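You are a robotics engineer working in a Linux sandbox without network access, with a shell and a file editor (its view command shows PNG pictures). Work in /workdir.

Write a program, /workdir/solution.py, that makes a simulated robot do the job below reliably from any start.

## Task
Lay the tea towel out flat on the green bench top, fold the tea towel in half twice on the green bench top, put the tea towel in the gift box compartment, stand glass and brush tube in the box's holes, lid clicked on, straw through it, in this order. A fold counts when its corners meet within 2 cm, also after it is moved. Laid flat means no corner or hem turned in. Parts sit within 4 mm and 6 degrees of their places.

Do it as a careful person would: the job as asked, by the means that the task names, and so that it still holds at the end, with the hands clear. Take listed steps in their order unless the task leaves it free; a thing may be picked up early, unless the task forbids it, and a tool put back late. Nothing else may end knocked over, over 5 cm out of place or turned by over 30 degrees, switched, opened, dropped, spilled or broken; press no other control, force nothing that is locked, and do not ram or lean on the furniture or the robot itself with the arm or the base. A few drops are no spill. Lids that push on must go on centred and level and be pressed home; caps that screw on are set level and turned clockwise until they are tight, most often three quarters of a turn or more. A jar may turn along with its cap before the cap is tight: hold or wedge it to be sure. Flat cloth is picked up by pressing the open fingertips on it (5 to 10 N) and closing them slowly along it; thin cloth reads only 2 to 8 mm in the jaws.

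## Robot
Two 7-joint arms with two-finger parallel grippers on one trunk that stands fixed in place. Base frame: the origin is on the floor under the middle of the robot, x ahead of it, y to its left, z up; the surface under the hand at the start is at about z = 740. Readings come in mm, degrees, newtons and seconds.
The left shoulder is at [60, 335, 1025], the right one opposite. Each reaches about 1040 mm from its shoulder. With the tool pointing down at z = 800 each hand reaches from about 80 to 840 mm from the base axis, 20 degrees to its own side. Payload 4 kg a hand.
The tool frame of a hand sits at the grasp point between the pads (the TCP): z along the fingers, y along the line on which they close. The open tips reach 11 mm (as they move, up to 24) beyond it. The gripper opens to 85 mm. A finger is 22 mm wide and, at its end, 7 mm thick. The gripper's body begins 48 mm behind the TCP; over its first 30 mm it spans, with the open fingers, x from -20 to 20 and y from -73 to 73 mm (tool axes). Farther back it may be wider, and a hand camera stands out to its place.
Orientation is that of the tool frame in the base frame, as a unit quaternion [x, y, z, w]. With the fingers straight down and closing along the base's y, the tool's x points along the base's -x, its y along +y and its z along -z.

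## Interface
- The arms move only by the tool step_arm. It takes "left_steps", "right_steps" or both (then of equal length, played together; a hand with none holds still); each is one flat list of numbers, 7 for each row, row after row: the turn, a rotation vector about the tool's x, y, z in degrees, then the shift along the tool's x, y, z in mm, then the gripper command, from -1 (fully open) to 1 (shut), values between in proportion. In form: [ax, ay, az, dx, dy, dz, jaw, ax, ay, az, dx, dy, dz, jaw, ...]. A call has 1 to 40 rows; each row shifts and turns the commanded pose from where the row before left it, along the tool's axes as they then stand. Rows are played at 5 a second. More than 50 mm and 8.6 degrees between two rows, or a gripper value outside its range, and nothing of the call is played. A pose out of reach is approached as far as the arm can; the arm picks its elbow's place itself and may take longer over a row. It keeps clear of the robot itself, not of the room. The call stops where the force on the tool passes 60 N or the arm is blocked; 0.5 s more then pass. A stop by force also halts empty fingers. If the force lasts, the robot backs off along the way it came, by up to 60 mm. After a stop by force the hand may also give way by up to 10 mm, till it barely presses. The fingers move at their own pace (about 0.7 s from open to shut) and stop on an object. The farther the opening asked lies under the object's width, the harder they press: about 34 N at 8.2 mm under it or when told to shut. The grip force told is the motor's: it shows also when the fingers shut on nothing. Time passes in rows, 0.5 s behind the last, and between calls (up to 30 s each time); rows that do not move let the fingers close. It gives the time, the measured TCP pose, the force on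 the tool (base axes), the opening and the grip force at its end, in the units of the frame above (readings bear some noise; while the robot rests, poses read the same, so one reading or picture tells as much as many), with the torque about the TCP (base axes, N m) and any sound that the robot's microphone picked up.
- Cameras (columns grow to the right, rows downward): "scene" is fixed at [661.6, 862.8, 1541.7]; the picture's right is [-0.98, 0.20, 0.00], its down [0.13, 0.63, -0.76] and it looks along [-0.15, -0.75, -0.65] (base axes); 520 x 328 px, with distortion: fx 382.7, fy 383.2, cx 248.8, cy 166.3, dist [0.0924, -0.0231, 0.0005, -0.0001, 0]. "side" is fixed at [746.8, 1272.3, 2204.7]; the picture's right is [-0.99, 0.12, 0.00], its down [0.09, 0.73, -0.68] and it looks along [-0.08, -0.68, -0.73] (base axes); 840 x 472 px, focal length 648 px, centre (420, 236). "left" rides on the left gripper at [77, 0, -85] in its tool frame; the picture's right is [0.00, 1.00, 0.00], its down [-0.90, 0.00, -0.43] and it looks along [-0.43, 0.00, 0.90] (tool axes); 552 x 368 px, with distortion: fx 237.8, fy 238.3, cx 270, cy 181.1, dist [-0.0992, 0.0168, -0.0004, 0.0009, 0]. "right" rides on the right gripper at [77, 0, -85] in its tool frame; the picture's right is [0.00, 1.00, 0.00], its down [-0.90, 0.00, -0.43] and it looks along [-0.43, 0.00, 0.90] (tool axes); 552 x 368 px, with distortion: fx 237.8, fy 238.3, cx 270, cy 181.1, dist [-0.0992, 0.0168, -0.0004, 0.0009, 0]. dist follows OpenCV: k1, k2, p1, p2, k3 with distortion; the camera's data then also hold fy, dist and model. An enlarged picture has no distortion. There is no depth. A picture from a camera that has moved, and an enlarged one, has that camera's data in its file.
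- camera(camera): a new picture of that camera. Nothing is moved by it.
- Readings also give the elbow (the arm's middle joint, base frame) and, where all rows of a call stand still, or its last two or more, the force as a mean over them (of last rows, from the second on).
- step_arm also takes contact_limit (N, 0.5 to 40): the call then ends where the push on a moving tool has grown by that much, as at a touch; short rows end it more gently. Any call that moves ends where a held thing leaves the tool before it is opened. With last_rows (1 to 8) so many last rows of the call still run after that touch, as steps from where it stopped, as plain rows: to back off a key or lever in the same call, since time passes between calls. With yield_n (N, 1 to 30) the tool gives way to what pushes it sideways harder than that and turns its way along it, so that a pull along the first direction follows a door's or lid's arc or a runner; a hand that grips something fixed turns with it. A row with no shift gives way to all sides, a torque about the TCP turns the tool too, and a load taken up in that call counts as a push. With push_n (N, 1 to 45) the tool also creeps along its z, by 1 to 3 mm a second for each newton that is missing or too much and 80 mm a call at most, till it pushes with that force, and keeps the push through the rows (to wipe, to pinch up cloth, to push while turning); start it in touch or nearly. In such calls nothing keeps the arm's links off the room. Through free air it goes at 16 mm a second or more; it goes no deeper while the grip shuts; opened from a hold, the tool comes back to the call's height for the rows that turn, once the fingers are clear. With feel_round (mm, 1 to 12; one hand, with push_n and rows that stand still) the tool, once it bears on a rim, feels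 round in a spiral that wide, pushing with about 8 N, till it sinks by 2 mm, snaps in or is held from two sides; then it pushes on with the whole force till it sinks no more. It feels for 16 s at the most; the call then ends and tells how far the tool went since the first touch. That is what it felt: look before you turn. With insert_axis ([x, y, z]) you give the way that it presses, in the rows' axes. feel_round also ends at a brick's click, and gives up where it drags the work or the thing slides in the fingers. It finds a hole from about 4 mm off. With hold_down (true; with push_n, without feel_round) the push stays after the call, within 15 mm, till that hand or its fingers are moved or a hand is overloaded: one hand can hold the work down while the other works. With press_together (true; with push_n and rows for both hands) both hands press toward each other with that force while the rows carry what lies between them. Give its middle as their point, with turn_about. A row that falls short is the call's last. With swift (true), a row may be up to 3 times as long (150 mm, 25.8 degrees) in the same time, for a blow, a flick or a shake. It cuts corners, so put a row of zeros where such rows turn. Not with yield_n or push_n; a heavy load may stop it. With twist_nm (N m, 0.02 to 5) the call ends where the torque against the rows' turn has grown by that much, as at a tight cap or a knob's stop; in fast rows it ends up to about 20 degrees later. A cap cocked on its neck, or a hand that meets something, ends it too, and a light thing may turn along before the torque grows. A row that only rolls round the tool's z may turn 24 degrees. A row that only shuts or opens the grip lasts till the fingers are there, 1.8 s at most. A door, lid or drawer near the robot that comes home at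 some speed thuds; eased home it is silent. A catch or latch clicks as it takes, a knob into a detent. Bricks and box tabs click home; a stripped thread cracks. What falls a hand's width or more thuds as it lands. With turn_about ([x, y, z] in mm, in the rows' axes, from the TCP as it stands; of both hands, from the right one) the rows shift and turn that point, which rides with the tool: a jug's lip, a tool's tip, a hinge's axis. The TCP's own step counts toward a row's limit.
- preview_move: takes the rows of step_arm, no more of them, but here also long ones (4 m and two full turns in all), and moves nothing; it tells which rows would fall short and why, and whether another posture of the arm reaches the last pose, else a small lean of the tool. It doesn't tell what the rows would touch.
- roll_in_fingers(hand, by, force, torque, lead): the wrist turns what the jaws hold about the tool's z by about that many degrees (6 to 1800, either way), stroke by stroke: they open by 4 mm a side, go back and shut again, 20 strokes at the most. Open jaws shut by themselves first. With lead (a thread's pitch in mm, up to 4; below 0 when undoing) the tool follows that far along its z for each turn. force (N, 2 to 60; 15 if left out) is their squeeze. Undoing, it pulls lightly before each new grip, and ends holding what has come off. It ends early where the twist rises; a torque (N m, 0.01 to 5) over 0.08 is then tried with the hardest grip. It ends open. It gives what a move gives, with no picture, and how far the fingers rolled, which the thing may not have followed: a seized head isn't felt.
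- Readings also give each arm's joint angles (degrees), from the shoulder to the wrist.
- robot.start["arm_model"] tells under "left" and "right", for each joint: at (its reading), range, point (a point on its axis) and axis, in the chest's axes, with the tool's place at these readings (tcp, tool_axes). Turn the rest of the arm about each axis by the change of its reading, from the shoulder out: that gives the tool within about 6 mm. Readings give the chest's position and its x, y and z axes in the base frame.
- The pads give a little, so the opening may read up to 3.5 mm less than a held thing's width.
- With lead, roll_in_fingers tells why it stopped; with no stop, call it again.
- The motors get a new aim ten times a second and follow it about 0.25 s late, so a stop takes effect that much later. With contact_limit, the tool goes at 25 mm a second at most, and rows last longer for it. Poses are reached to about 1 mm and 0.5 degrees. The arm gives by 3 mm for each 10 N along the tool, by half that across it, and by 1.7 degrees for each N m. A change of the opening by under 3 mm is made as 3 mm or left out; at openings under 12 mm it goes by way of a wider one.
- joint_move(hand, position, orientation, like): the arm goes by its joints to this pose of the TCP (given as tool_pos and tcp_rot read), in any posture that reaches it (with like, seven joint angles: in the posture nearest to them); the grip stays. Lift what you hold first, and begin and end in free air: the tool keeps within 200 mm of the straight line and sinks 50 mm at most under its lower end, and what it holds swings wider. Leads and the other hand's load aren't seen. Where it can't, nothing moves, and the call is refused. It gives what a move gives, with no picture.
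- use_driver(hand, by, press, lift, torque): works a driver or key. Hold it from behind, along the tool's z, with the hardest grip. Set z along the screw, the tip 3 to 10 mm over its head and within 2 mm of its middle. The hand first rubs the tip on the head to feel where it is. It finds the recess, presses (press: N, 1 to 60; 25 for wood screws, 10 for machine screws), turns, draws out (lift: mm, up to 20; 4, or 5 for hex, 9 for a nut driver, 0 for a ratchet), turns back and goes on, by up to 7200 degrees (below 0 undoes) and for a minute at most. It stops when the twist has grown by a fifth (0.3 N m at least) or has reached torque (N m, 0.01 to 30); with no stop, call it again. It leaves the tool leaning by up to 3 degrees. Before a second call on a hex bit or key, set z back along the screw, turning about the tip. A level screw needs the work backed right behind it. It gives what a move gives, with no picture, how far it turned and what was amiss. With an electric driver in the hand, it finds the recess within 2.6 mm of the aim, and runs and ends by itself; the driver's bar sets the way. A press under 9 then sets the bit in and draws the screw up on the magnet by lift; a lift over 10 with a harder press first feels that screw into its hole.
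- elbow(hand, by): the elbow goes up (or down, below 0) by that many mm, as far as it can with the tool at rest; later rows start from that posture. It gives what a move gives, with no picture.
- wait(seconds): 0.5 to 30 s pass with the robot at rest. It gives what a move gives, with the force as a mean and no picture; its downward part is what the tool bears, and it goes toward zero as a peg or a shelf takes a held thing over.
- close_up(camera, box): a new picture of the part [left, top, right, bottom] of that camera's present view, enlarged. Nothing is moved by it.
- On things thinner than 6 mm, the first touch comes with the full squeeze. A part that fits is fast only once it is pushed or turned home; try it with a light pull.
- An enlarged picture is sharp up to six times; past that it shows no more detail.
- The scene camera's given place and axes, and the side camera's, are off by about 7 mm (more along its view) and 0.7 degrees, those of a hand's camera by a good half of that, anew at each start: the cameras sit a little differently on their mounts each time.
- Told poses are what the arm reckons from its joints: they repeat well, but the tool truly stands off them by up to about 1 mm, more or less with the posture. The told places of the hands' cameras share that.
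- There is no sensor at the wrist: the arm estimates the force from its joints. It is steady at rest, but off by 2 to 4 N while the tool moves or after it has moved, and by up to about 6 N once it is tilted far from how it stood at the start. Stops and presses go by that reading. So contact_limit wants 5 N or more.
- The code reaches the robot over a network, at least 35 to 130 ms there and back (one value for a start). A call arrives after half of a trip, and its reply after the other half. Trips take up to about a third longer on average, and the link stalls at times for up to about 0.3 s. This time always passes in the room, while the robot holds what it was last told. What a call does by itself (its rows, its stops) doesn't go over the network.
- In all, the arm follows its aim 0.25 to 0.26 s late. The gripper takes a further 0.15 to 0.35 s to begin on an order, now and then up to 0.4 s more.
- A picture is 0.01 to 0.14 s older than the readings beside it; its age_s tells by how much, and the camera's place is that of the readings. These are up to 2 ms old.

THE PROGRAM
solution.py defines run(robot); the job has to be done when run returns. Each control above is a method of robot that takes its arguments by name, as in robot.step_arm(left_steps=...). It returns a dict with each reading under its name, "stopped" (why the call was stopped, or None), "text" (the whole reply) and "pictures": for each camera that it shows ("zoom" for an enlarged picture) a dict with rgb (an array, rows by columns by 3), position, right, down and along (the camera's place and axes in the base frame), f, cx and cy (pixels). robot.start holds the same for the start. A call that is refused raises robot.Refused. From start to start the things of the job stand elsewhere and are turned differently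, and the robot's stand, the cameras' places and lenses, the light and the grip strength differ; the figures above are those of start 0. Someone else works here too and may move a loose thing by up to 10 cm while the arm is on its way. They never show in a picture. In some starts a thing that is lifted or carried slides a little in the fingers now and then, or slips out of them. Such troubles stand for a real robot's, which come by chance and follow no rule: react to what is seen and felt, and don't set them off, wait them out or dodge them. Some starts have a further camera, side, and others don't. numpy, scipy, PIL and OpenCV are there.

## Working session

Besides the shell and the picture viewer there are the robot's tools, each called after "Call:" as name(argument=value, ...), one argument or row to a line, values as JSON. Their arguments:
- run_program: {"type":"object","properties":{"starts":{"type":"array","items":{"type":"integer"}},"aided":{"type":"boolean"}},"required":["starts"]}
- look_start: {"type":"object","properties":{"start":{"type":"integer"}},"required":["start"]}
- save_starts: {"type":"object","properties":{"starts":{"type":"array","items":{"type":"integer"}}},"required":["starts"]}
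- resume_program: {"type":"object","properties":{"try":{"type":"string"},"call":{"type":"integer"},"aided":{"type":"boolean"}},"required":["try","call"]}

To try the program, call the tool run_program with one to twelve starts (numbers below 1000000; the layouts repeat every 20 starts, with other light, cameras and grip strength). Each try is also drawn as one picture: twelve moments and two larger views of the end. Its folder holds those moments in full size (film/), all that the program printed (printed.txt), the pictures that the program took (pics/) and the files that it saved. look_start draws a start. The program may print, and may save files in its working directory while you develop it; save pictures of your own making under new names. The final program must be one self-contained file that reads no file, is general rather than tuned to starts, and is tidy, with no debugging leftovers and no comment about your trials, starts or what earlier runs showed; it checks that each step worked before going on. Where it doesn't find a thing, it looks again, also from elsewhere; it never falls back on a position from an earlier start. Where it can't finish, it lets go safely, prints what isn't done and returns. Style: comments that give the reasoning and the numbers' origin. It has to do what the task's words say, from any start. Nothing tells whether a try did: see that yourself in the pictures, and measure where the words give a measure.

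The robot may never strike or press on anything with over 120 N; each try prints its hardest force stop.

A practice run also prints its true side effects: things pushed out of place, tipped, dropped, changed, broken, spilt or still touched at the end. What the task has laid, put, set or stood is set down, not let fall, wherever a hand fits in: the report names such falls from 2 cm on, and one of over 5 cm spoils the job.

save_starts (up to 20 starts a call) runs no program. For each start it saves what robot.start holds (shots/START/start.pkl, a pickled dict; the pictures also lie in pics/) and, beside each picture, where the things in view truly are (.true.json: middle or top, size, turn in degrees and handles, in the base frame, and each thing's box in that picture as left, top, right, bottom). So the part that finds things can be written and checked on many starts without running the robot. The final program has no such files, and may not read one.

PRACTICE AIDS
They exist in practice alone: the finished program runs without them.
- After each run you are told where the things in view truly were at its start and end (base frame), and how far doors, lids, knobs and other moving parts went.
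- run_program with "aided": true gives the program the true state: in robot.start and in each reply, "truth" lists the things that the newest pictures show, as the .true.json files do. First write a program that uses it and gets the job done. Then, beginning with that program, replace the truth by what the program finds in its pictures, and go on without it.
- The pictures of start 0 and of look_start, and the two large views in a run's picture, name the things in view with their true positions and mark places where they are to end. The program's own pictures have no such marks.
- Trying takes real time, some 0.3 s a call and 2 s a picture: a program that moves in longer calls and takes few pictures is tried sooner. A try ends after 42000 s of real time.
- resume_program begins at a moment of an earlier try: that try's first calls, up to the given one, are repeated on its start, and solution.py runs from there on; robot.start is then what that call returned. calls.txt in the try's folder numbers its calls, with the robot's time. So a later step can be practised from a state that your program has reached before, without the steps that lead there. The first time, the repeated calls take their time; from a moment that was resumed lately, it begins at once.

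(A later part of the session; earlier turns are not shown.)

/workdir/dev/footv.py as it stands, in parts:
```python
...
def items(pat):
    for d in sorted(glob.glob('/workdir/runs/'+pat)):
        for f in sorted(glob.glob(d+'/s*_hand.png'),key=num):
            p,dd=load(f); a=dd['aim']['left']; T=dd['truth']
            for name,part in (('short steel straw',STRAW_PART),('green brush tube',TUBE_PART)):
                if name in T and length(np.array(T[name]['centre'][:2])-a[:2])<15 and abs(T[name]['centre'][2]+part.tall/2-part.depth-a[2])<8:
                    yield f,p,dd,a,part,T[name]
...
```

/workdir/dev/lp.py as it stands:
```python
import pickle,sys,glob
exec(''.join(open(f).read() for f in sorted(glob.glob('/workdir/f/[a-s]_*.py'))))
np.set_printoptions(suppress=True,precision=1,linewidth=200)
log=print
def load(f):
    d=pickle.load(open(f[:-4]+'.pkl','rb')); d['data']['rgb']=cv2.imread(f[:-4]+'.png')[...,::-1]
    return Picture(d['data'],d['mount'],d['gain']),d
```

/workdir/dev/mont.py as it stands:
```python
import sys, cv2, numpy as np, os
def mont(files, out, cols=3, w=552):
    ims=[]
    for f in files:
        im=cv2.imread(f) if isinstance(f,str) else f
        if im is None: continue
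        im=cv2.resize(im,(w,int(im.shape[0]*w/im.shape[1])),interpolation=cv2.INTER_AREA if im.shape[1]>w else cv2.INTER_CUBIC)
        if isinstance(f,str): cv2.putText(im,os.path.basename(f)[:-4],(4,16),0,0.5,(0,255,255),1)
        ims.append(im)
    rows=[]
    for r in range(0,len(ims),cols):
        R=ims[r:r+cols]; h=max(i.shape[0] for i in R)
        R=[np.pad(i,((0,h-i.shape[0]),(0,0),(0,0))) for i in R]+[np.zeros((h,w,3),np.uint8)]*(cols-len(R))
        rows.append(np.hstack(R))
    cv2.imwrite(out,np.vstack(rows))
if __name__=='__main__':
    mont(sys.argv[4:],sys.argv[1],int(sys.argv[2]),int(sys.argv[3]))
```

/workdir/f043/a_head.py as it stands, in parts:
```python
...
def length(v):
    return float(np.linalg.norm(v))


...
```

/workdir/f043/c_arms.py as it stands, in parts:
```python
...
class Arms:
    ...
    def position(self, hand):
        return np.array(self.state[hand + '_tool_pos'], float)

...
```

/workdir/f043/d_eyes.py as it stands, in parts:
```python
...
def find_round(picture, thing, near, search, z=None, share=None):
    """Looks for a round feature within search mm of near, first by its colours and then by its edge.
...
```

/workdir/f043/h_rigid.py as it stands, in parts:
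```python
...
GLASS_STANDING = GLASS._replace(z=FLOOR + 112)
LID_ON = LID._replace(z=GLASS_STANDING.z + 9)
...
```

```bash
cd /workdir; python3 dev/mont.py /tmp/m.png 5 330 $(ls runs/043_start715/s*_state.png | sed -n '5,19p'); ls runs/043_start710 | grep png | tr '\n' ' '; grep -n -A14 '^FOLD2' runs/043_start710/log.txt | cut -c1-220;  grep -n -B6 -A3 '^FAILED' runs/043_start705/log.txt | cut -c1-260
```

```text
film.png s01_survey.png s02_insert.png s03_survey.png s04_calib.png s05_calib.png s06_calib.png s07_calib.png s08_calib.png s09_calib.png s10_edge.png s11_state.png s12_tail.png s13_state.png s14_tail.png s15_diag.png s16_state.png s17_tail.png s18_diag.png s19_state.png s20_state.png s21_curl.png s22_curl.png s23_fold1.png s24_end.png s25_end.png s26_end.png s27_far.png s28_f2over.png s29_fold2.png s30_f2corner.png s31_end.png s32_end.png s33_clamped.png s34_survey.png s35_insert.png s36_survey.png s37_hang.png s38_laid.png s39_box.png s40_boxcorner.png s41_survey.png s42_insert.png s43_survey.png s44_down.png s45_over.png s46_place.png s47_hand.png s48_hand.png s49_down.png s50_down.png s51_over.png s52_place.png s53_hand.png s54_hand.png s55_foot.png s56_down.png s57_down.png s58_over.png s59_down.png s60_down.png s61_.png s62_.png s63_.png s64_.png s65_.png s66_.png s67_.png s68_.png s69_down.png s70_over.png s71_place.png s72_hand.png s73_hand.png s74_down.png s75_down.png s76_down.png s77_over.png s78_place.png s79_hand.png s80_hand.png s81_straw.png s82_final.png 80:FOLD2 220 150 patch 564 side -1 ['max', 10, 'xy', 6, [[0, 0, 10], [2, 2, 9], [1, 0, 7], [-3, -2, 1]]]
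81-  beyond [-1.5, -0.5]
82-  slide [[[349.0, 629.0, 263.0], [380.0, 640.0, 117.0]]] F [np.float64(7.2)] [[-0.7, 0.4, 6.0]]
83-LOOK 31 end t 347.1 real 2984 ['whole', 0.26, [382.0, 638.0], 35, 223, 152]
84-     true [[253, 638, 750], [253, 634, 748], [251, 635, 747], [254, 638, 741]] open 0.27 top 755.0 sides [4, 2, 7, 9] diag 4 8
85-STACK [252. 637.] 34 222 151 ['max', 9, 'xy', 4, [[0, 2, 10], [0, -2, 8], [-2, -1, 7], [1, 2, 1]]]
86-  slide [[[361.0, 628.0, 215.0], [301.0, 629.0, 214.0]]] F [np.float64(9.5)] [[1.7, 1.1, 2.6]]
87-LOOK 32 end t 357.1 real 3049 ['whole', 0.26, [323.0, 638.0], 34, 223, 152]
88-     true [[194, 640, 749], [193, 636, 745], [192, 638, 742], [209, 638, 719]] open 0.27 top 755.0 sides [5, 3, 28, 33] diag 7 30
89-STACK [194. 640.] 33 222 151 ['max', 34, 'xy', 17, [[-3, 2, 9], [-4, -2, 5], [-5, 0, 2], [12, 0, -21]]]
90-  CLAMP 6.0 [3.1, 0.3, 5.1] [-142, 72, -42, 124, -27, 22, 53]
91-CLAMPED w 6.0 ['max', 26, 'xy', 19, [[-5, 1, 27], [-5, 0, 25], [-5, 1, 23], [14, -1, 10]]]
92-survey box [537.7, -178.0] -93.7 tray [301.5, -50.4] -87.6 true [[537.0, -181.0, -94.0], [303.0, -50.0, -88.0]]
93-  carry way -37.3 side -1 yaw 232.7 end [478.0, -117.1]
94-HANG w 4.3 ['max', 25, 'xy', 16, [[-2, 3, 280], [-4, 2, 279], [-3, 4, 277], [8, -8, 260]]]
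36-  PINCH left OK [457.9, 652.4] yaw 277 W 46 lean [0.2, 0.0] F 6.7 w 2.6
37-LOOK 18 fold1 t 163.5 real 1248 ['whole', 0.53, [384.0, 428.0], 90, 444, 154]
38-     true [[315, 210, 744], [313, 212, 743], [312, 649, 741], [315, 643, 747]] open 0.52 top 749.0 sides [3, 437, 9, 433] diag 439 431
39-FOLD1 444 154 [434, 147, 441, 147] patches [587, 675] [[-2.0, 2.0, -1.0], [3.0, -6.0, 6.0]]
40-  TEXT left hand out of reach, approached as far as the arm can: row 17 (row 17: joint 1 at its end (1 is at the shoulder); short by 3.0 mm and 1.0 degrees)
41-  SHORT [('left', array([499.7, 597.4, 753. ]), array([514., 620., 751., 270.,   0.,   0.,  85.]), [-175.2, -86.1, -86.0, 90.7, -86.0, 93.8, 7.3])]
42:FAILED the arm does not reach its aim ['fold_again', 'strip_to_edge', 'slide', 'move']
43-  TEXT left hand out of reach, approached as far as the arm can: row 5 (row 5: joint 1 at its end (1 is at the shoulder); short by 37.0 mm and 0.0 degrees)
44-  SHORT [('left', array([499.3, 596.5, 912.1]), array([ 480.,  335., 1100.,  180.,    0.,    0.,   85.]), [-175.3, -65.4, -86.7, 82.7, -65.7, 95.8, 1.0])]
45-  HOME left [-1.3, 14.7, -0.4, 79.5, 0.0, 85.8, 0.8]
```

View /tmp/m.png

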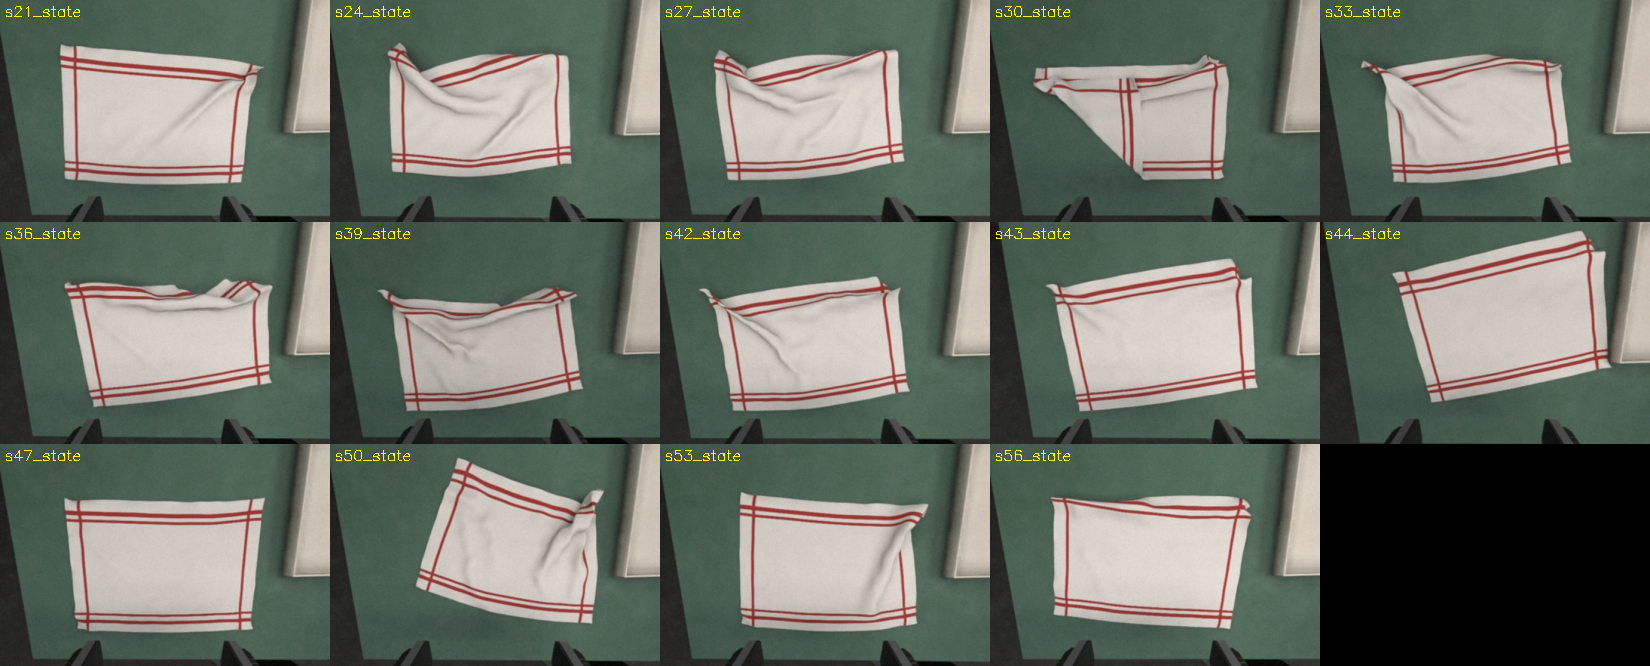

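```bash
cd /workdir; R=runs/043_start; python3 dev/mont.py /tmp/m.png 5 330 ${R}710/s32_end.png ${R}710/s33_clamped.png ${R}710/s37_hang.png ${R}710/s38_laid.png ${R}710/s40_boxcorner.png $(ls ${R}713/*_end.png | tail -1) ${R}713/*_clamped.png ${R}713/*_hang.png ${R}713/*_laid.png ${R}713/*_boxcorner.png $(ls ${R}703/*_place.png | tail -2) $(ls ${R}708/*_place.png | tail -3); sed -n '/Begun at one of its right/,/drawn = self/p' f/g_steps.py; cat dev/rounds.py
```

```text
            # Begun at one of its right corners, an open towel comes to lie the other way round, so that the corners
            # which were held hang free. A diagonal gets a second turn only if it has not left the towel skewed.
            same_diagonal = not same_diagonal and abs(towel.measures()[1]) < 13
            tip = corners[int(tip_was_left == same_diagonal)]
            known = lies_open and self.in_reach(tip[None] - 24 * towel.pointing(tip))[0]
            log('START', 'RF RN'.split()[int(tip_was_left == same_diagonal)] if known else 'tongue', lies_open)  #DBG
            if not known:
                tip = towel.tongue(self.in_reach)
            needed = 425 if known else enough
            drawn = self.stretch(tip, towel.pointing(tip), needed)
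import sys,re,glob,ast,numpy as np
R=[]
for d in sorted(sum([glob.glob(f'/workdir/runs/{r}_start*') for r in sys.argv[1].split(',')],[])):
    L=open(d+'/log.txt').read().split('\n'); true=None; cur=None; start=var=lng=None
    for i,l in enumerate(L):
        if l.startswith('LOOK'): shot=int(l.split()[1])
        if l.startswith('     true'): true=np.array(ast.literal_eval(l[10:l.index(' open')]))
        if l.startswith('START'): start=l.split()[1]; cur=None
        if l.startswith('LONG'): lng=int(l.split()[1]); cur=None
        if l.startswith('SLANT'): sl=float(l.split()[1])
        if l.startswith('VAR'): var=l[4:].replace(' ','')
        if l.startswith('THIRD'):
            c=np.array(ast.literal_eval(l[6:l.index(']')+1])); k=int(np.argmin(np.linalg.norm(true[:,:2]-c,axis=1)))
            cur=dict(run=d.split('start')[1],shot=shot,start=start,L=lng,var=var,ear=k%2,sl=sl,off=int(np.linalg.norm(true[k,:2]-c)),st=[],pull=[],fail=''); R.append(cur)
        if cur and l.startswith('STROKE'): cur['pull'].append(int(l.split()[1]))
        if cur and l.startswith('FAILED'): cur['fail']+=l[7:40]
        if cur and l.startswith('STATE'):
            a=[ast.literal_eval(x) for x in re.findall(r'\[[^]]*\]',l)]; w=l.split(); share=float(w[1]); skew=int(w[w.index('skew')+1])
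            ok=share>=0.97 and min(a[0])>340 and min(a[1][0],a[1][2])>278 and abs(skew)<20
            cur['st'].append(dict(ok=ok,p=a[0],s=a[1],skew=skew,z=a[2],share=share,shot=shot))
if __name__=='__main__':
    for r in sorted(R,key=lambda r:(r['sl']>=0.07,r['ear'],r['run'],r['shot'])):
        s=r['st']; last=s[-1] if s else None
        print(r['run'],'#%d'%r['shot'],r['start'][:2],r['L'],r['var'],'ear' if r['ear'] else 'bk','S',r['sl'],'off',r['off'],''.join('+' if x['ok'] else '-' for x in s),r['pull'][:1],last and (last['p'],last['skew'],last['z']),r['fail'])
```

View /tmp/m.png

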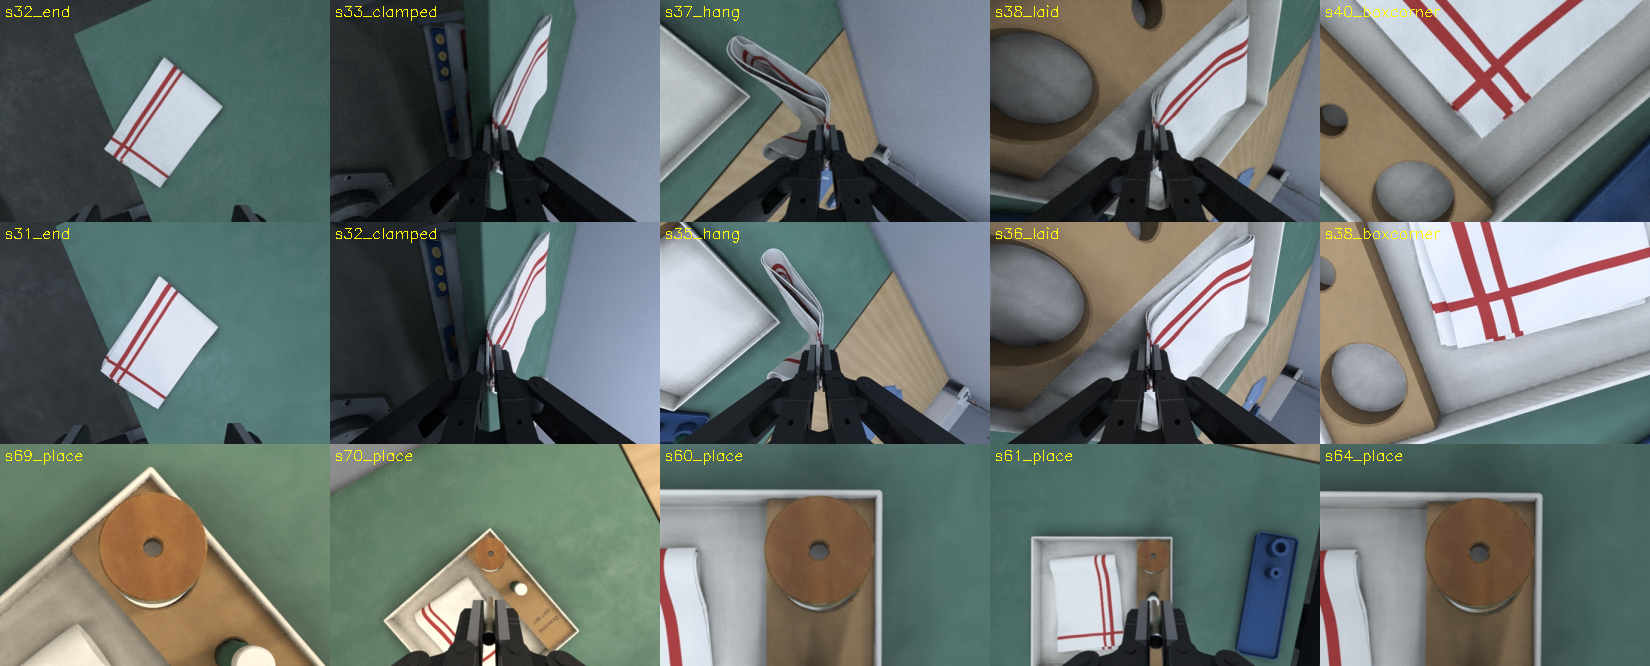

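```bash
cd /workdir; cat > /tmp/t.py <<'E'
exec(open('dev/lp.py').read())
import collections
R=collections.defaultdict(list)
for f in sorted(glob.glob('runs/0[2-4]*/*_place.png')):
    try: p,d=load(f)
    except Exception: continue
    T=d['truth']; a=d['aim']['left']
    g=T.get('gift glass'); l=T.get('dark gift lid')
    if l and l['centre'][2]>850 and length(np.array(l['centre'][:2])-a[:2])>40: thing,c=LID_ON,np.array(l['centre'][:2])
    elif l and l['centre'][2]>850 and g and g['centre'][2]<803: thing,c=GLASS_STANDING,np.array(g['centre'][:2])
    else: continue
    s=find_round(p,thing,c+[2,2],25,share=0.05)
    R[thing.name].append((s.share if s else 0,length(s.xy-c) if s else 0,p.position[2],f))
for n,r in R.items():
    print(n,len(r),np.percentile([x[0] for x in r],[0,5,10,25,50]).round(2).tolist())
    for x in sorted(r)[:14]: print('   %.2f %.1f %d %s'%x)
E
python3 /tmp/t.py; grep -h "^  look" runs/04[23]*/log.txt | python3 -c "
import sys,re,collections,numpy as np
R=collections.defaultdict(list)
for l in sys.stdin:
    m=re.match(r'  look (.*?) \[.*?\] (\S+) \[(.*)\]$',l); sh=re.findall(r'\], ([\d.]+)\)',m.group(3))
    if sh and float(m.group(2))<1100: R[m.group(1)].append(float(sh[0]))
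for k,v in R.items(): print(k,len(v),sorted(v)[:10])
"; python3 dev/rounds.py 038,039,043 | cut -c1-150
```

```text
the glass 65 [0.69, 0.78, 0.83, 0.83, 0.89]
   0.69 1.2 1006 runs/043_start708/s53_place.png
   0.74 0.8 1006 runs/029_start408/s59_place.png
   0.78 1.1 1001 runs/043_start712/s56_place.png
   0.78 1.2 1008 runs/042_start618/s48_place.png
   0.81 1.0 1005 runs/039_start619/s51_place.png
   0.82 0.6 1008 runs/028_start306/s24_place.png
   0.83 0.7 1005 runs/043_start713/s57_place.png
   0.83 0.8 1006 runs/043_start705/s67_place.png
   0.83 0.9 1048 runs/020_start11/s24_place.png
   0.83 0.9 1011 runs/039_start613/s51_place.png
   0.83 1.0 1004 runs/039_start609/s52_place.png
   0.83 1.2 1007 runs/029_start413/s72_place.png
   0.83 1.2 1012 runs/043_start711/s60_place.png
   0.83 1.3 1010 runs/039_start604/s58_place.png
the lid 72 [0.44, 0.53, 0.57, 0.64, 0.79]
   0.44 1.2 1149 runs/043_start703/s61_place.png
   0.46 1.6 1150 runs/043_start703/s69_place.png
   0.47 1.1 1151 runs/043_start703/s65_place.png
   0.53 0.6 1146 runs/029_start415/s57_place.png
   0.53 1.7 1200 runs/043_start703/s66_place.png
   0.54 1.4 1199 runs/043_start703/s70_place.png
   0.56 0.2 1151 runs/043_start708/s60_place.png
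   0.57 1.7 1198 runs/043_start703/s62_place.png
   0.57 1.9 1154 runs/028_start314/s30_place.png
   0.58 0.4 1158 runs/028_start303/s31_place.png
   0.58 1.4 1158 runs/043_start711/s67_place.png
   0.58 1.5 1200 runs/043_start708/s61_place.png
   0.60 0.2 1151 runs/043_start708/s64_place.png
   0.61 0.3 1150 runs/023_start8/s55_place.png
the glass 36 [0.53, 0.62, 0.64, 0.64, 0.65, 0.65, 0.68, 0.69, 0.71, 0.71]
the brush tube 34 [0.94, 0.99, 1.0, 1.0, 1.0, 1.0, 1.0, 1.0, 1.0, 1.0]
the lid 52 [0.69, 0.72, 0.72, 0.74, 0.75, 0.75, 0.75, 0.76, 0.76, 0.78]
the straw 20 [1.0, 1.0, 1.0, 1.0, 1.0, 1.0, 1.0, 1.0, 1.0, 1.0]
506 #27 RF 452 32(45,0) bk S -0.2 off 11 -- [22] ([555, 492, 411, 175], 1, [1, 10, 1, 1]) 
514 #30 RF 451 55(38,20) bk S -0.3 off 15 - [] ([272, 490, 0, 0], 41, [1, 3, 1, 1]) 
514 #45 RF 480 55(30,30) bk S -0.2 off 39 -- [22] ([344, 459, 207, 9], -8, [1, 17, 1, 3]) 
514 #49 to 475 32(45,0) bk S -0.2 off 4  [] None the towel does not lie flat ['lay
604 #22 to 466 None bk S -0.3 off 2 ++ [0] ([450, 578, 580, 472], 2, [12, 2, 5, 1]) 
608 #49 RF 456 None bk S -0.6 off 1 -+ [0] ([517, 400, 429, 553], 4, [22, 10, 1, 1]) 
614 #18 RF 468 None bk S -0.4 off 17 --- [0] ([468, 483, 443, 164], 9, [17, 5, 8, 1]) 
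614 #23 RF 456 None bk S -0.4 off 2 - [0] ([180, 551, 522, 193], 7, [1, 1, 14, 2]) 
713 #13 to 490 None bk S -0.2 off 150 - [] ([6, 465, 492, 0], 154, [14, 1, 17, 17]) 
715 #35 RF 429 None bk S -0.6 off 1 - [] ([0, 463, 355, 146], -30, [1, 7, 5, 2]) 
715 #46 RF 436 None bk S -0.4 off 1 - [0] ([526, 513, 270, 477], -5, [2, 9, 9, 6]) 
715 #49 RF 433 None bk S -0.2 off 93 - [] ([459, 558, 531, 418], -11, [4, 6, 12, 4]) 
715 #52 to 459 None bk S -0.3 off 0 - [22] ([0, 468, 344, 522], 5, [1, 8, 6, 6]) 
715 #55 RF 473 None bk S -0.3 off 19 - [0] ([186, 558, 542, 27], 7, [1, 6, 8, 1]) 
500 #28 RF 493 55(38,20) ear S -0.4 off 1 +++ [0] ([522, 542, 533, 522], 5, [9, 1, 1, 10]) 
500 #33 RF 484 32(30,30) ear S -0.4 off 1 -++ [22] ([528, 416, 434, 526], 15, [1, 13, 19, 2]) 
500 #38 RF 448 32(45,0) ear S -0.4 off 4 - [] ([4, 598, 544, 243], -27, [1, 2, 1, 1]) 
501 #15 to 498 55(30,30) ear S -0.4 off 19 --- [22] ([555, 443, 477, 297], 21, [9, 1, 1, 1]) 
501 #24 to 491 32(38,20) ear S -0.2 off 1 - [] ([27, 272, 549, 121], -18, [17, 1, 3, 22]) 
501 #27 to 494 55(30,30) ear S -0.4 off 0 --+ [0] ([445, 483, 562, 441], 16, [1, 1, 1, 1]) 
501 #32 to 488 55(45,0) ear S -0.2 off 1 +++ [22] ([567, 468, 423, 531], 14, [1, 1, 1, 1]) 
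501 #38 to 499 32(38,20) ear S -0.4 off 1 -++ [0] ([429, 522, 571, 432], 15, [1, 1, 4, 1]) 
501 #43 to 504 32(30,30) ear S -0.2 off 16 +-- [22] ([544, 461, 425, 299], 16, [1, 3, 1, 1]) 
501 #49 to 497 55(45,0) ear S -0.4 off 1 - [0] ([112, 540, 508, 454], 19, [2, 1, 1, 1]) the towel does not lie flat ['lay
503 #13 to 498 32(30,30) ear S -0.5 off 0 +++ [22] ([450, 519, 481, 450], 14, [1, 13, 1, 1]) 
503 #18 to 489 55(45,0) ear S -0.4 off 3 -++ [0] ([515, 483, 470, 562], 13, [6, 1, 1, 5]) 
507 #15 to 460 55(45,0) ear S -0.3 off 0 --+ [0] ([456, 463, 468, 542], 13, [8, 4, 6, 1]) 
507 #30 to 496 32(38,20) ear S -0.3 off 10 --- [0] ([477, 9, 510, 180], 33, [5, 27, 8, 1]) 
507 #36 to 509 32(30,30) ear S -0.3 off 24 - [] ([0, 0, 0, 510], -112, [17, 1, 35, 7]) the towel slipped out of the fing
507 #43 to 498 55(45,0) ear S -0.2 off 1 --- [0] ([522, 252, 495, 535], 26, [5, 20, 9, 1]) 
507 #48 to 509 55(38,20) ear S -0.2 off 5 -- [22] ([443, 564, 531, 380], 28, [16, 1, 6, 18]) 
509 #13 to 498 32(30,30) ear S -0.4 off 36 --- [0] ([472, 497, 533, 148], 38, [11, 1, 1, 1]) 
509 #19 to 505 32(45,0) ear S -0.4 off 0 +++ [22] ([567, 432, 479, 569], 15, [3, 7, 11, 1]) 
509 #27 to 509 55(30,30) ear S -0.2 off 39 -- [22] ([479, 497, 506, 99], 37, [19, 1, 1, 1]) 
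509 #31 to 510 32(45,0) ear S -0.4 off 22 --- [0] ([450, 344, 481, 236], 27, [1, 12, 16, 1]) 
509 #37 to 504 32(38,20) ear S -0.4 off 1 --- [22] ([488, 391, 501, 481], 21, [2, 12, 17, 1]) 
509 #42 to 500 55(30,30) ear S -0.4 off 1 --- [0] ([418, 144, 454, 501], 38, [1, 1, 14, 1]) 
509 #51 to 480 32(38,20) ear S -0.4 off 40  [] None the towel does not lie flat ['lay
510 #15 to 503 55(38,20) ear S -0.3 off 1 -++ [22] ([486, 470, 477, 562], 11, [1, 1, 12, 1]) 
510 #21 to 500 32(30,30) ear S -0.4 off 0 -++ [0] ([488, 456, 513, 544], 15, [1, 1, 13, 1]) 
510 #26 to 477 32(45,0) ear S -0.4 off 0 +++ [22] ([517, 461, 488, 524], 11, [1, 1, 12, 1]) 
510 #34 to 482 55(30,30) ear S -0.2 off 0 --+ [22] ([477, 558, 564, 427], 11, [2, 1, 3, 1]) 
510 #39 RF 503 32(45,0) ear S -0.3 off 2 --+ [0] ([553, 454, 495, 564], 16, [6, 1, 8, 1]) 
511 #32 RF 477 55(45,0) ear S -0.0 off 1 --+ [0] ([429, 582, 531, 402], 14, [6, 1, 1, 1]) 
511 #40 to 482 32(30,30) ear S -0.3 off 19 --- [0] ([501, 474, 456, 270], 22, [4, 1, 2, 1]) 
511 #45 to 491 55(45,0) ear S -0.3 off 17 -++ [22] ([488, 477, 452, 542], 17, [1, 1, 7, 1]) 
512 #13 to 480 55(30,30) ear S -0.7 off 2 - [] ([0, 0, 562, 492], 46, [1, 1, 1, 3]) 
512 #16 RF 473 32(45,0) ear S -0.5 off 18 --- [0] ([533, 501, 454, 175], 26, [1, 1, 2, 1]) 
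512 #32 to 503 32(38,20) ear S -0.4 off 20 --- [22] ([517, 580, 580, 195], 17, [6, 1, 8, 1]) 
513 #13 to 496 55(38,20) ear S -0.3 off 33 -- [0] ([490, 470, 472, 78], 36, [3, 1, 8, 1]) 
513 #17 to 515 32(30,30) ear S -0.3 off 36 -- [22] ([522, 472, 441, 101], 30, [9, 1, 2, 1]) 
513 #26 to 485 32(45,0) ear S -0.4 off 1 --+ [0] ([445, 510, 537, 382], 19, [7, 7, 3, 1]) 
513 #35 to 487 55(38,20) ear S -0.5 off 2 -++ [22] ([389, 528, 517, 463], 13, [7, 11, 1, 1]) 
513 #44 to 457 32(45,0) ear S 0.0 off 37 --- [22] ([510, 416, 443, 0], 45, [8, 1, 4, 9]) 
516 #32 RF 481 32(45,0) ear S -0.3 off 1 -++ [22] ([569, 492, 447, 472], 11, [5, 1, 3, 1]) 
516 #37 to 495 32(38,20) ear S -0.2 off 2 -++ [0] ([483, 524, 492, 456], 14, [6, 1, 2, 1]) 
516 #42 RF 468 55(30,30) ear S -0.3 off 3 --- [22] ([533, 504, 488, 470], 20, [7, 2, 4, 1]) 
516 #47 to 500 55(45,0) ear S -0.4 off 2 --+ [0] ([429, 513, 501, 481], 16, [7, 1, 3, 1]) 
601 #17 to 483 None ear S -0.2 off 0 - [] ([153, 567, 542, 204], 23, [13, 13, 9, 7]) 
601 #20 to 490 None ear S -0.3 off 1 -+ [22] ([409, 535, 519, 470], 14, [8, 11, 1, 1]) 
608 #13 to 468 None ear S -0.4 off 18 - [] ([0, 263, 553, 36], 8, [1, 1, 1, 18]) 
608 #16 RF 476 None ear S -0.2 off 16 --- [22] ([510, 281, 499, 175], 35, [13, 12, 5, 1]) 
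608 #26 RF 505 None ear S -0.4 off 19 --- [22] ([504, 281, 515, 162], 30, [13, 17, 16, 1]) 
609 #13 to 473 None ear S -0.6 off 0 --+ [22] ([414, 524, 524, 459], 9, [1, 1, 1, 1]) 
610 #13 to 483 None ear S -0.5 off 2 -+ [22] ([450, 504, 546, 472], 13, [1, 1, 1, 1]) 
617 #13 to 500 None ear S -0.5 off 1 - [] ([267, 0, 0, 0], -6, [16, 1, 5, 15]) the towel slipped out of the fing
617 #22 to 476 None ear S 0.0 off 1 ++- [22] ([0, 0, 0, 0], 8, [7, 4, 1, 1]) the second fold is askew ['fold_a
619 #13 to 479 None ear S -0.2 off 2 -+ [22] ([522, 465, 441, 549], 15, [1, 1, 1, 1]) 
700 #17 to 482 None ear S -0.4 off 0 ++ [22] ([495, 526, 517, 479], 10, [1, 1, 1, 1]) 
703 #13 to 496 None ear S -0.6 off 1 ++ [22] ([528, 560, 461, 456], 16, [8, 1, 1, 1]) 
707 #15 to 468 None ear S -0.2 off 1 -+ [22] ([483, 479, 450, 569], 6, [1, 9, 1, 1]) 
708 #13 to 514 None ear S -0.4 off 0 -+ [22] ([450, 537, 585, 436], 14, [1, 1, 1, 1]) 
711 #13 to 502 None ear S -0.4 off 36 --- [22] ([456, 506, 488, 0], 29, [1, 1, -4, 5]) 
715 #17 to 458 None ear S -0.0 off 20 - [] ([263, 263, 0, 18], 81, [13, 13, 3, 1]) 
715 #20 to 501 None ear S -0.6 off 1 - [22] ([168, 492, 486, 513], 13, [1, 3, 1, 5]) 
718 #13 to 499 None ear S -0.5 off 2 - [22] ([200, 537, 542, 465], 22, [21, 1, 1, 1]) 
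500 #17 to 451 32(38,20) bk S 0.3 off 5 - [] ([447, 544, 74, 184], -7, [1, 3, 1, 1]) 
500 #20 RN 468 32(30,30) bk S 0.3 off 14 +++ [0] ([587, 477, 499, 621], -7, [1, 7, 3, 10]) 
500 #25 to 466 55(45,0) bk S 0.2 off 31 - [] ([42, 445, 504, 189], 9, [2, 1, 2, 1]) 
509 #47 RN 443 55(45,0) bk S 0.3 off 7 -- [22] ([501, 465, 497, 177], 26, [11, 1, 1, 1]) 
510 #31 RN 456 55(38,20) bk S 0.4 off 65 - [] ([0, 265, 569, 200], 6, [3, 1, 1, 5]) 
511 #17 to 472 32(45,0) bk S 0.2 off 2 +++ [22] ([501, 585, 542, 414], -6, [1, 4, 6, 2]) 
511 #22 to 467 32(38,20) bk S 0.3 off 12 -++ [0] ([508, 526, 571, 513], -5, [1, 1, 5, 6]) 
511 #27 RN 477 55(30,30) bk S 0.3 off 12 +++ [22] ([589, 459, 506, 589], -5, [1, 4, 1, 3]) 
516 #17 to 479 32(45,0) bk S 0.2 off 4 +++ [0] ([490, 560, 490, 434], -5, [6, 2, 1, 1]) 
516 #22 RN 487 55(38,20) bk S 0.3 off 2 -++ [22] ([546, 497, 443, 537], -7, [1, 3, 6, 1]) 
516 #27 RN 428 55(30,30) bk S 0.3 off 5 -++ [0] ([459, 648, 524, 477], -7, [1, 9, 1, 3]) 
608 #21 RN 456 None bk S 0.3 off 3 --- [22] ([567, 301, 549, 432], 24, [8, 1, 8, 17]) 
608 #31 RN 448 None bk S 0.2 off 7 --- [22] ([567, 567, 576, 198], 23, [9, 1, 9, 1]) 
612 #15 to 472 None bk S 0.2 off 1 -+ [0] ([468, 526, 474, 357], -8, [1, 2, 2, 11]) 
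702 #15 to 460 None bk S 0.2 off 0 -+ [0] ([551, 474, 533, 499], -4, [1, 3, 5, 1]) 
711 #19 RN 432 None bk S 0.3 off 1 -+ [22] ([564, 429, 474, 560], 9, [1, 11, 1, 1]) 
715 #23 RN 467 None bk S 0.3 off 26 - [] ([0, 515, 569, 146], -2, [13, 6, 1, 1]) 
715 #26 to 464 None bk S 0.2 off 31 - [] ([0, 474, 486, 270], 2, [6, 1, 2, 1]) 
718 #16 RN 459 None bk S 0.2 off 2 -+ [22] ([452, 454, 468, 544], 5, [5, 1, 5, 5]) 
500 #41 RF 491 55(38,20) ear S 0.4 off 3 --- [22] ([0, 567, 573, 405], -44, [9, 5, 11, 1]) 
501 #21 to 476 32(45,0) ear S 0.1 off 15 - [] ([281, 459, 0, 319], -189, [14, 14, 2, 2]) 
503 #33 to 491 55(38,20) ear S 0.2 off 3 -- [22] ([540, 542, 144, 477], -20, [12, 2, 23, 7]) 
503 #37 to 474 32(30,30) ear S 0.5 off 3 --- [0] ([76, 519, 92, 400], -48, [22, 1, 21, 7]) 
503 #43 to 506 32(45,0) ear S 0.5 off 7 - [] ([225, 0, 328, 0], 104, [1, 1, 1, 11]) the towel could not be pinched ['
503 #50 to 497 55(38,20) ear S 0.5 off 21 -- [22] ([396, 540, 128, 461], -38, [24, 1, 18, 11]) 
503 #54 to 501 55(30,30) ear S 0.4 off 15 - [0] ([27, 562, 63, 256], -67, [13, 1, 22, 10]) the towel does not lie flat ['lay
506 #13 to 491 32(45,0) ear S 0.5 off 3 --- [0] ([490, 571, 519, 441], -26, [1, 1, 1, 18]) 
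506 #18 RN 471 55(38,20) ear S 0.4 off 4 --+ [22] ([429, 470, 486, 569], -18, [5, 3, 1, 1]) 
506 #24 to 495 55(30,30) ear S 0.5 off 40 - [] ([0, 562, 292, 63], -48, [2, 1, 7, 1]) 
506 #31 to 495 32(38,20) ear S 0.3 off 25 -- [0] ([60, 531, 400, 438], -38, [12, 1, 1, 10]) 
506 #36 to 507 55(30,30) ear S 0.3 off 31 -- [22] ([213, 526, 488, 441], -31, [1, 1, 1, 9]) 
506 #41 to 510 55(45,0) ear S 0.3 off 41 --- [0] ([153, 519, 398, 486], -42, [1, 3, 1, 6]) 
506 #47 to 508 32(38,20) ear S 0.3 off 32 - [] ([123, 524, 373, 171], -57, [1, 1, 1, 10]) 
506 #50 RN 494 32(30,30) ear S 0.3 off 45 -- [0] ([0, 454, 400, 87], -51, [1, 7, 1, 1]) the towel does not lie flat ['lay
509 #24 RF 436 55(38,20) ear S 0.5 off 5 - [] ([29, 425, 103, 103], -107, [1, 1, 9, 9]) 
510 #44 RF 433 32(38,20) ear S 0.5 off 8 - [] ([526, 436, 83, 83], -117, [12, 1, 1, 1]) 
510 #47 to 478 55(30,30) ear S 0.6 off 7 - [] ([490, 427, 0, 193], -156, [9, 8, 8, 8]) 
511 #37 to 483 32(38,20) ear S 0.2 off 15 - [] ([9, 470, 155, 96], -132, [13, 10, 7, 7]) 
511 #50 to 494 55(38,20) ear S 0.2 off 18  [] None the towel does not lie flat ['lay
512 #44 to 478 55(30,30) ear S 0.4 off 13 --- [0] ([481, 526, 159, 409], -20, [16, 1, 17, 2]) 
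512 #49 RN 497 55(45,0) ear S 0.3 off 27 - [] ([355, 504, 261, 231], -41, [14, 3, 19, 1]) 
512 #52 RN 496 32(38,20) ear S 0.2 off 18  [] None the towel does not lie flat ['lay
513 #41 to 479 55(30,30) ear S 0.2 off 13 - [] ([99, 526, 0, 317], -140, [14, 6, 1, 1]) 
513 #49 to 494 32(38,20) ear S 0.2 off 35 - [] ([0, 393, 2, 141], -126, [16, 1, 7, 7]) 
513 #52 to 506 55(30,30) ear S 0.2 off 33  [] None the towel does not lie flat ['lay
514 #17 to 450 32(38,20) ear S 0.6 off 3 --- [0] ([474, 492, 470, 119], -19, [1, 9, 1, 1]) 
514 #22 RN 449 32(30,30) ear S 0.5 off 23 - [] ([166, 549, 486, 324], -22, [1, 1, 1, 15]) 
514 #25 RN 488 55(45,0) ear S 0.4 off 1 --- [0] ([582, 486, 371, 447], -23, [1, 14, 1, 5]) 
514 #33 to 454 32(30,30) ear S 0.2 off 3 --+ [0] ([542, 477, 411, 441], -14, [1, 20, 1, 1]) 
514 #38 RN 505 32(45,0) ear S 0.3 off 24 -- [22] ([216, 499, 544, 490], -26, [1, 1, 1, 16]) 
514 #42 to 497 55(38,20) ear S 0.6 off 24 - [] ([182, 542, 540, 369], -44, [1, 1, 1, 47]) 
602 #16 to 448 None ear S 0.4 off 2 -+ [22] ([603, 490, 438, 479], -11, [9, 2, 1, 1]) 
604 #12 to 490 None ear S 0.6 off 2 -+- [22] ([470, 0, 0, 0], -83, [11, 1, 4, 1]) the towel slipped out of the fing
606 #18 to 476 None ear S 0.2 off 0 -+ [22] ([481, 558, 549, 443], -12, [1, 2, 8, 2]) 
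608 #36 RF 464 None ear S 0.5 off 3 - [] ([92, 515, 382, 382], -79, [1, 1, 1, 1]) 
608 #44 to 470 None ear S 0.3 off 1 --- [22] ([461, 436, 99, 432], -22, [1, 1, 16, 7]) 
613 #13 to 501 None ear S 0.6 off 3 --+ [22] ([463, 553, 463, 396], -13, [1, 4, 18, 1]) 
614 #13 to 480 None ear S 0.3 off 2 --- [22] ([436, 560, 321, 488], -24, [9, 1, 13, 5]) 
614 #26 RN 447 None ear S 0.2 off 4 -+ [22] ([558, 427, 447, 391], -9, [9, 3, 4, 16]) 
617 #46 to 481 None ear S 0.3 off 20 --+ [22] ([382, 540, 573, 504], -16, [1, 3, 16, 10]) 
705 #13 to 482 None ear S 0.2 off 5 -+- [22] ([0, 589, 702, 0], 15, [4, 3, 1, 7]) the arm does not reach its aim ['
705 #26 to 479 None ear S 0.2 off 2 -+ [22] ([544, 472, 497, 454], -12, [1, 3, 1, 6]) 
710 #15 to 477 None ear S 0.4 off 2 - [] ([229, 519, 0, 0], -108, [1, 1, 1, 1]) 
710 #18 to 477 None ear S 0.1 off 12 -+ [22] ([639, 506, 447, 479], -8, [14, 4, 1, 1]) 
712 #15 to 459 None ear S 0.3 off 0 -+ [22] ([441, 513, 519, 411], -9, [1, 1, 1, 1]) 
713 #16 to 508 None ear S 0.4 off 3 --+ [22] ([452, 546, 540, 342], -8, [1, 1, 1, 1]) 
715 #29 RF 446 None ear S 0.6 off 3 - [] ([0, 414, 0, 384], -72, [1, 10, 1, 1]) 
715 #32 to 480 None ear S 0.4 off 40 - [] ([63, 551, 522, 126], -55, [8, 8, 4, 15]) 
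715 #38 RN 495 None ear S 0.3 off 39 - [] ([0, 571, 535, 193], -40, [1, 7, 3, 13]) 
715 #41 to 495 None ear S 0.3 off 40 --- [22] ([0, 0, 531, 436], -47, [1, 10, 4, 8]) 
715 #58 RN 467 None ear S 0.3 off 12  [] None the towel does not lie flat ['lay
```

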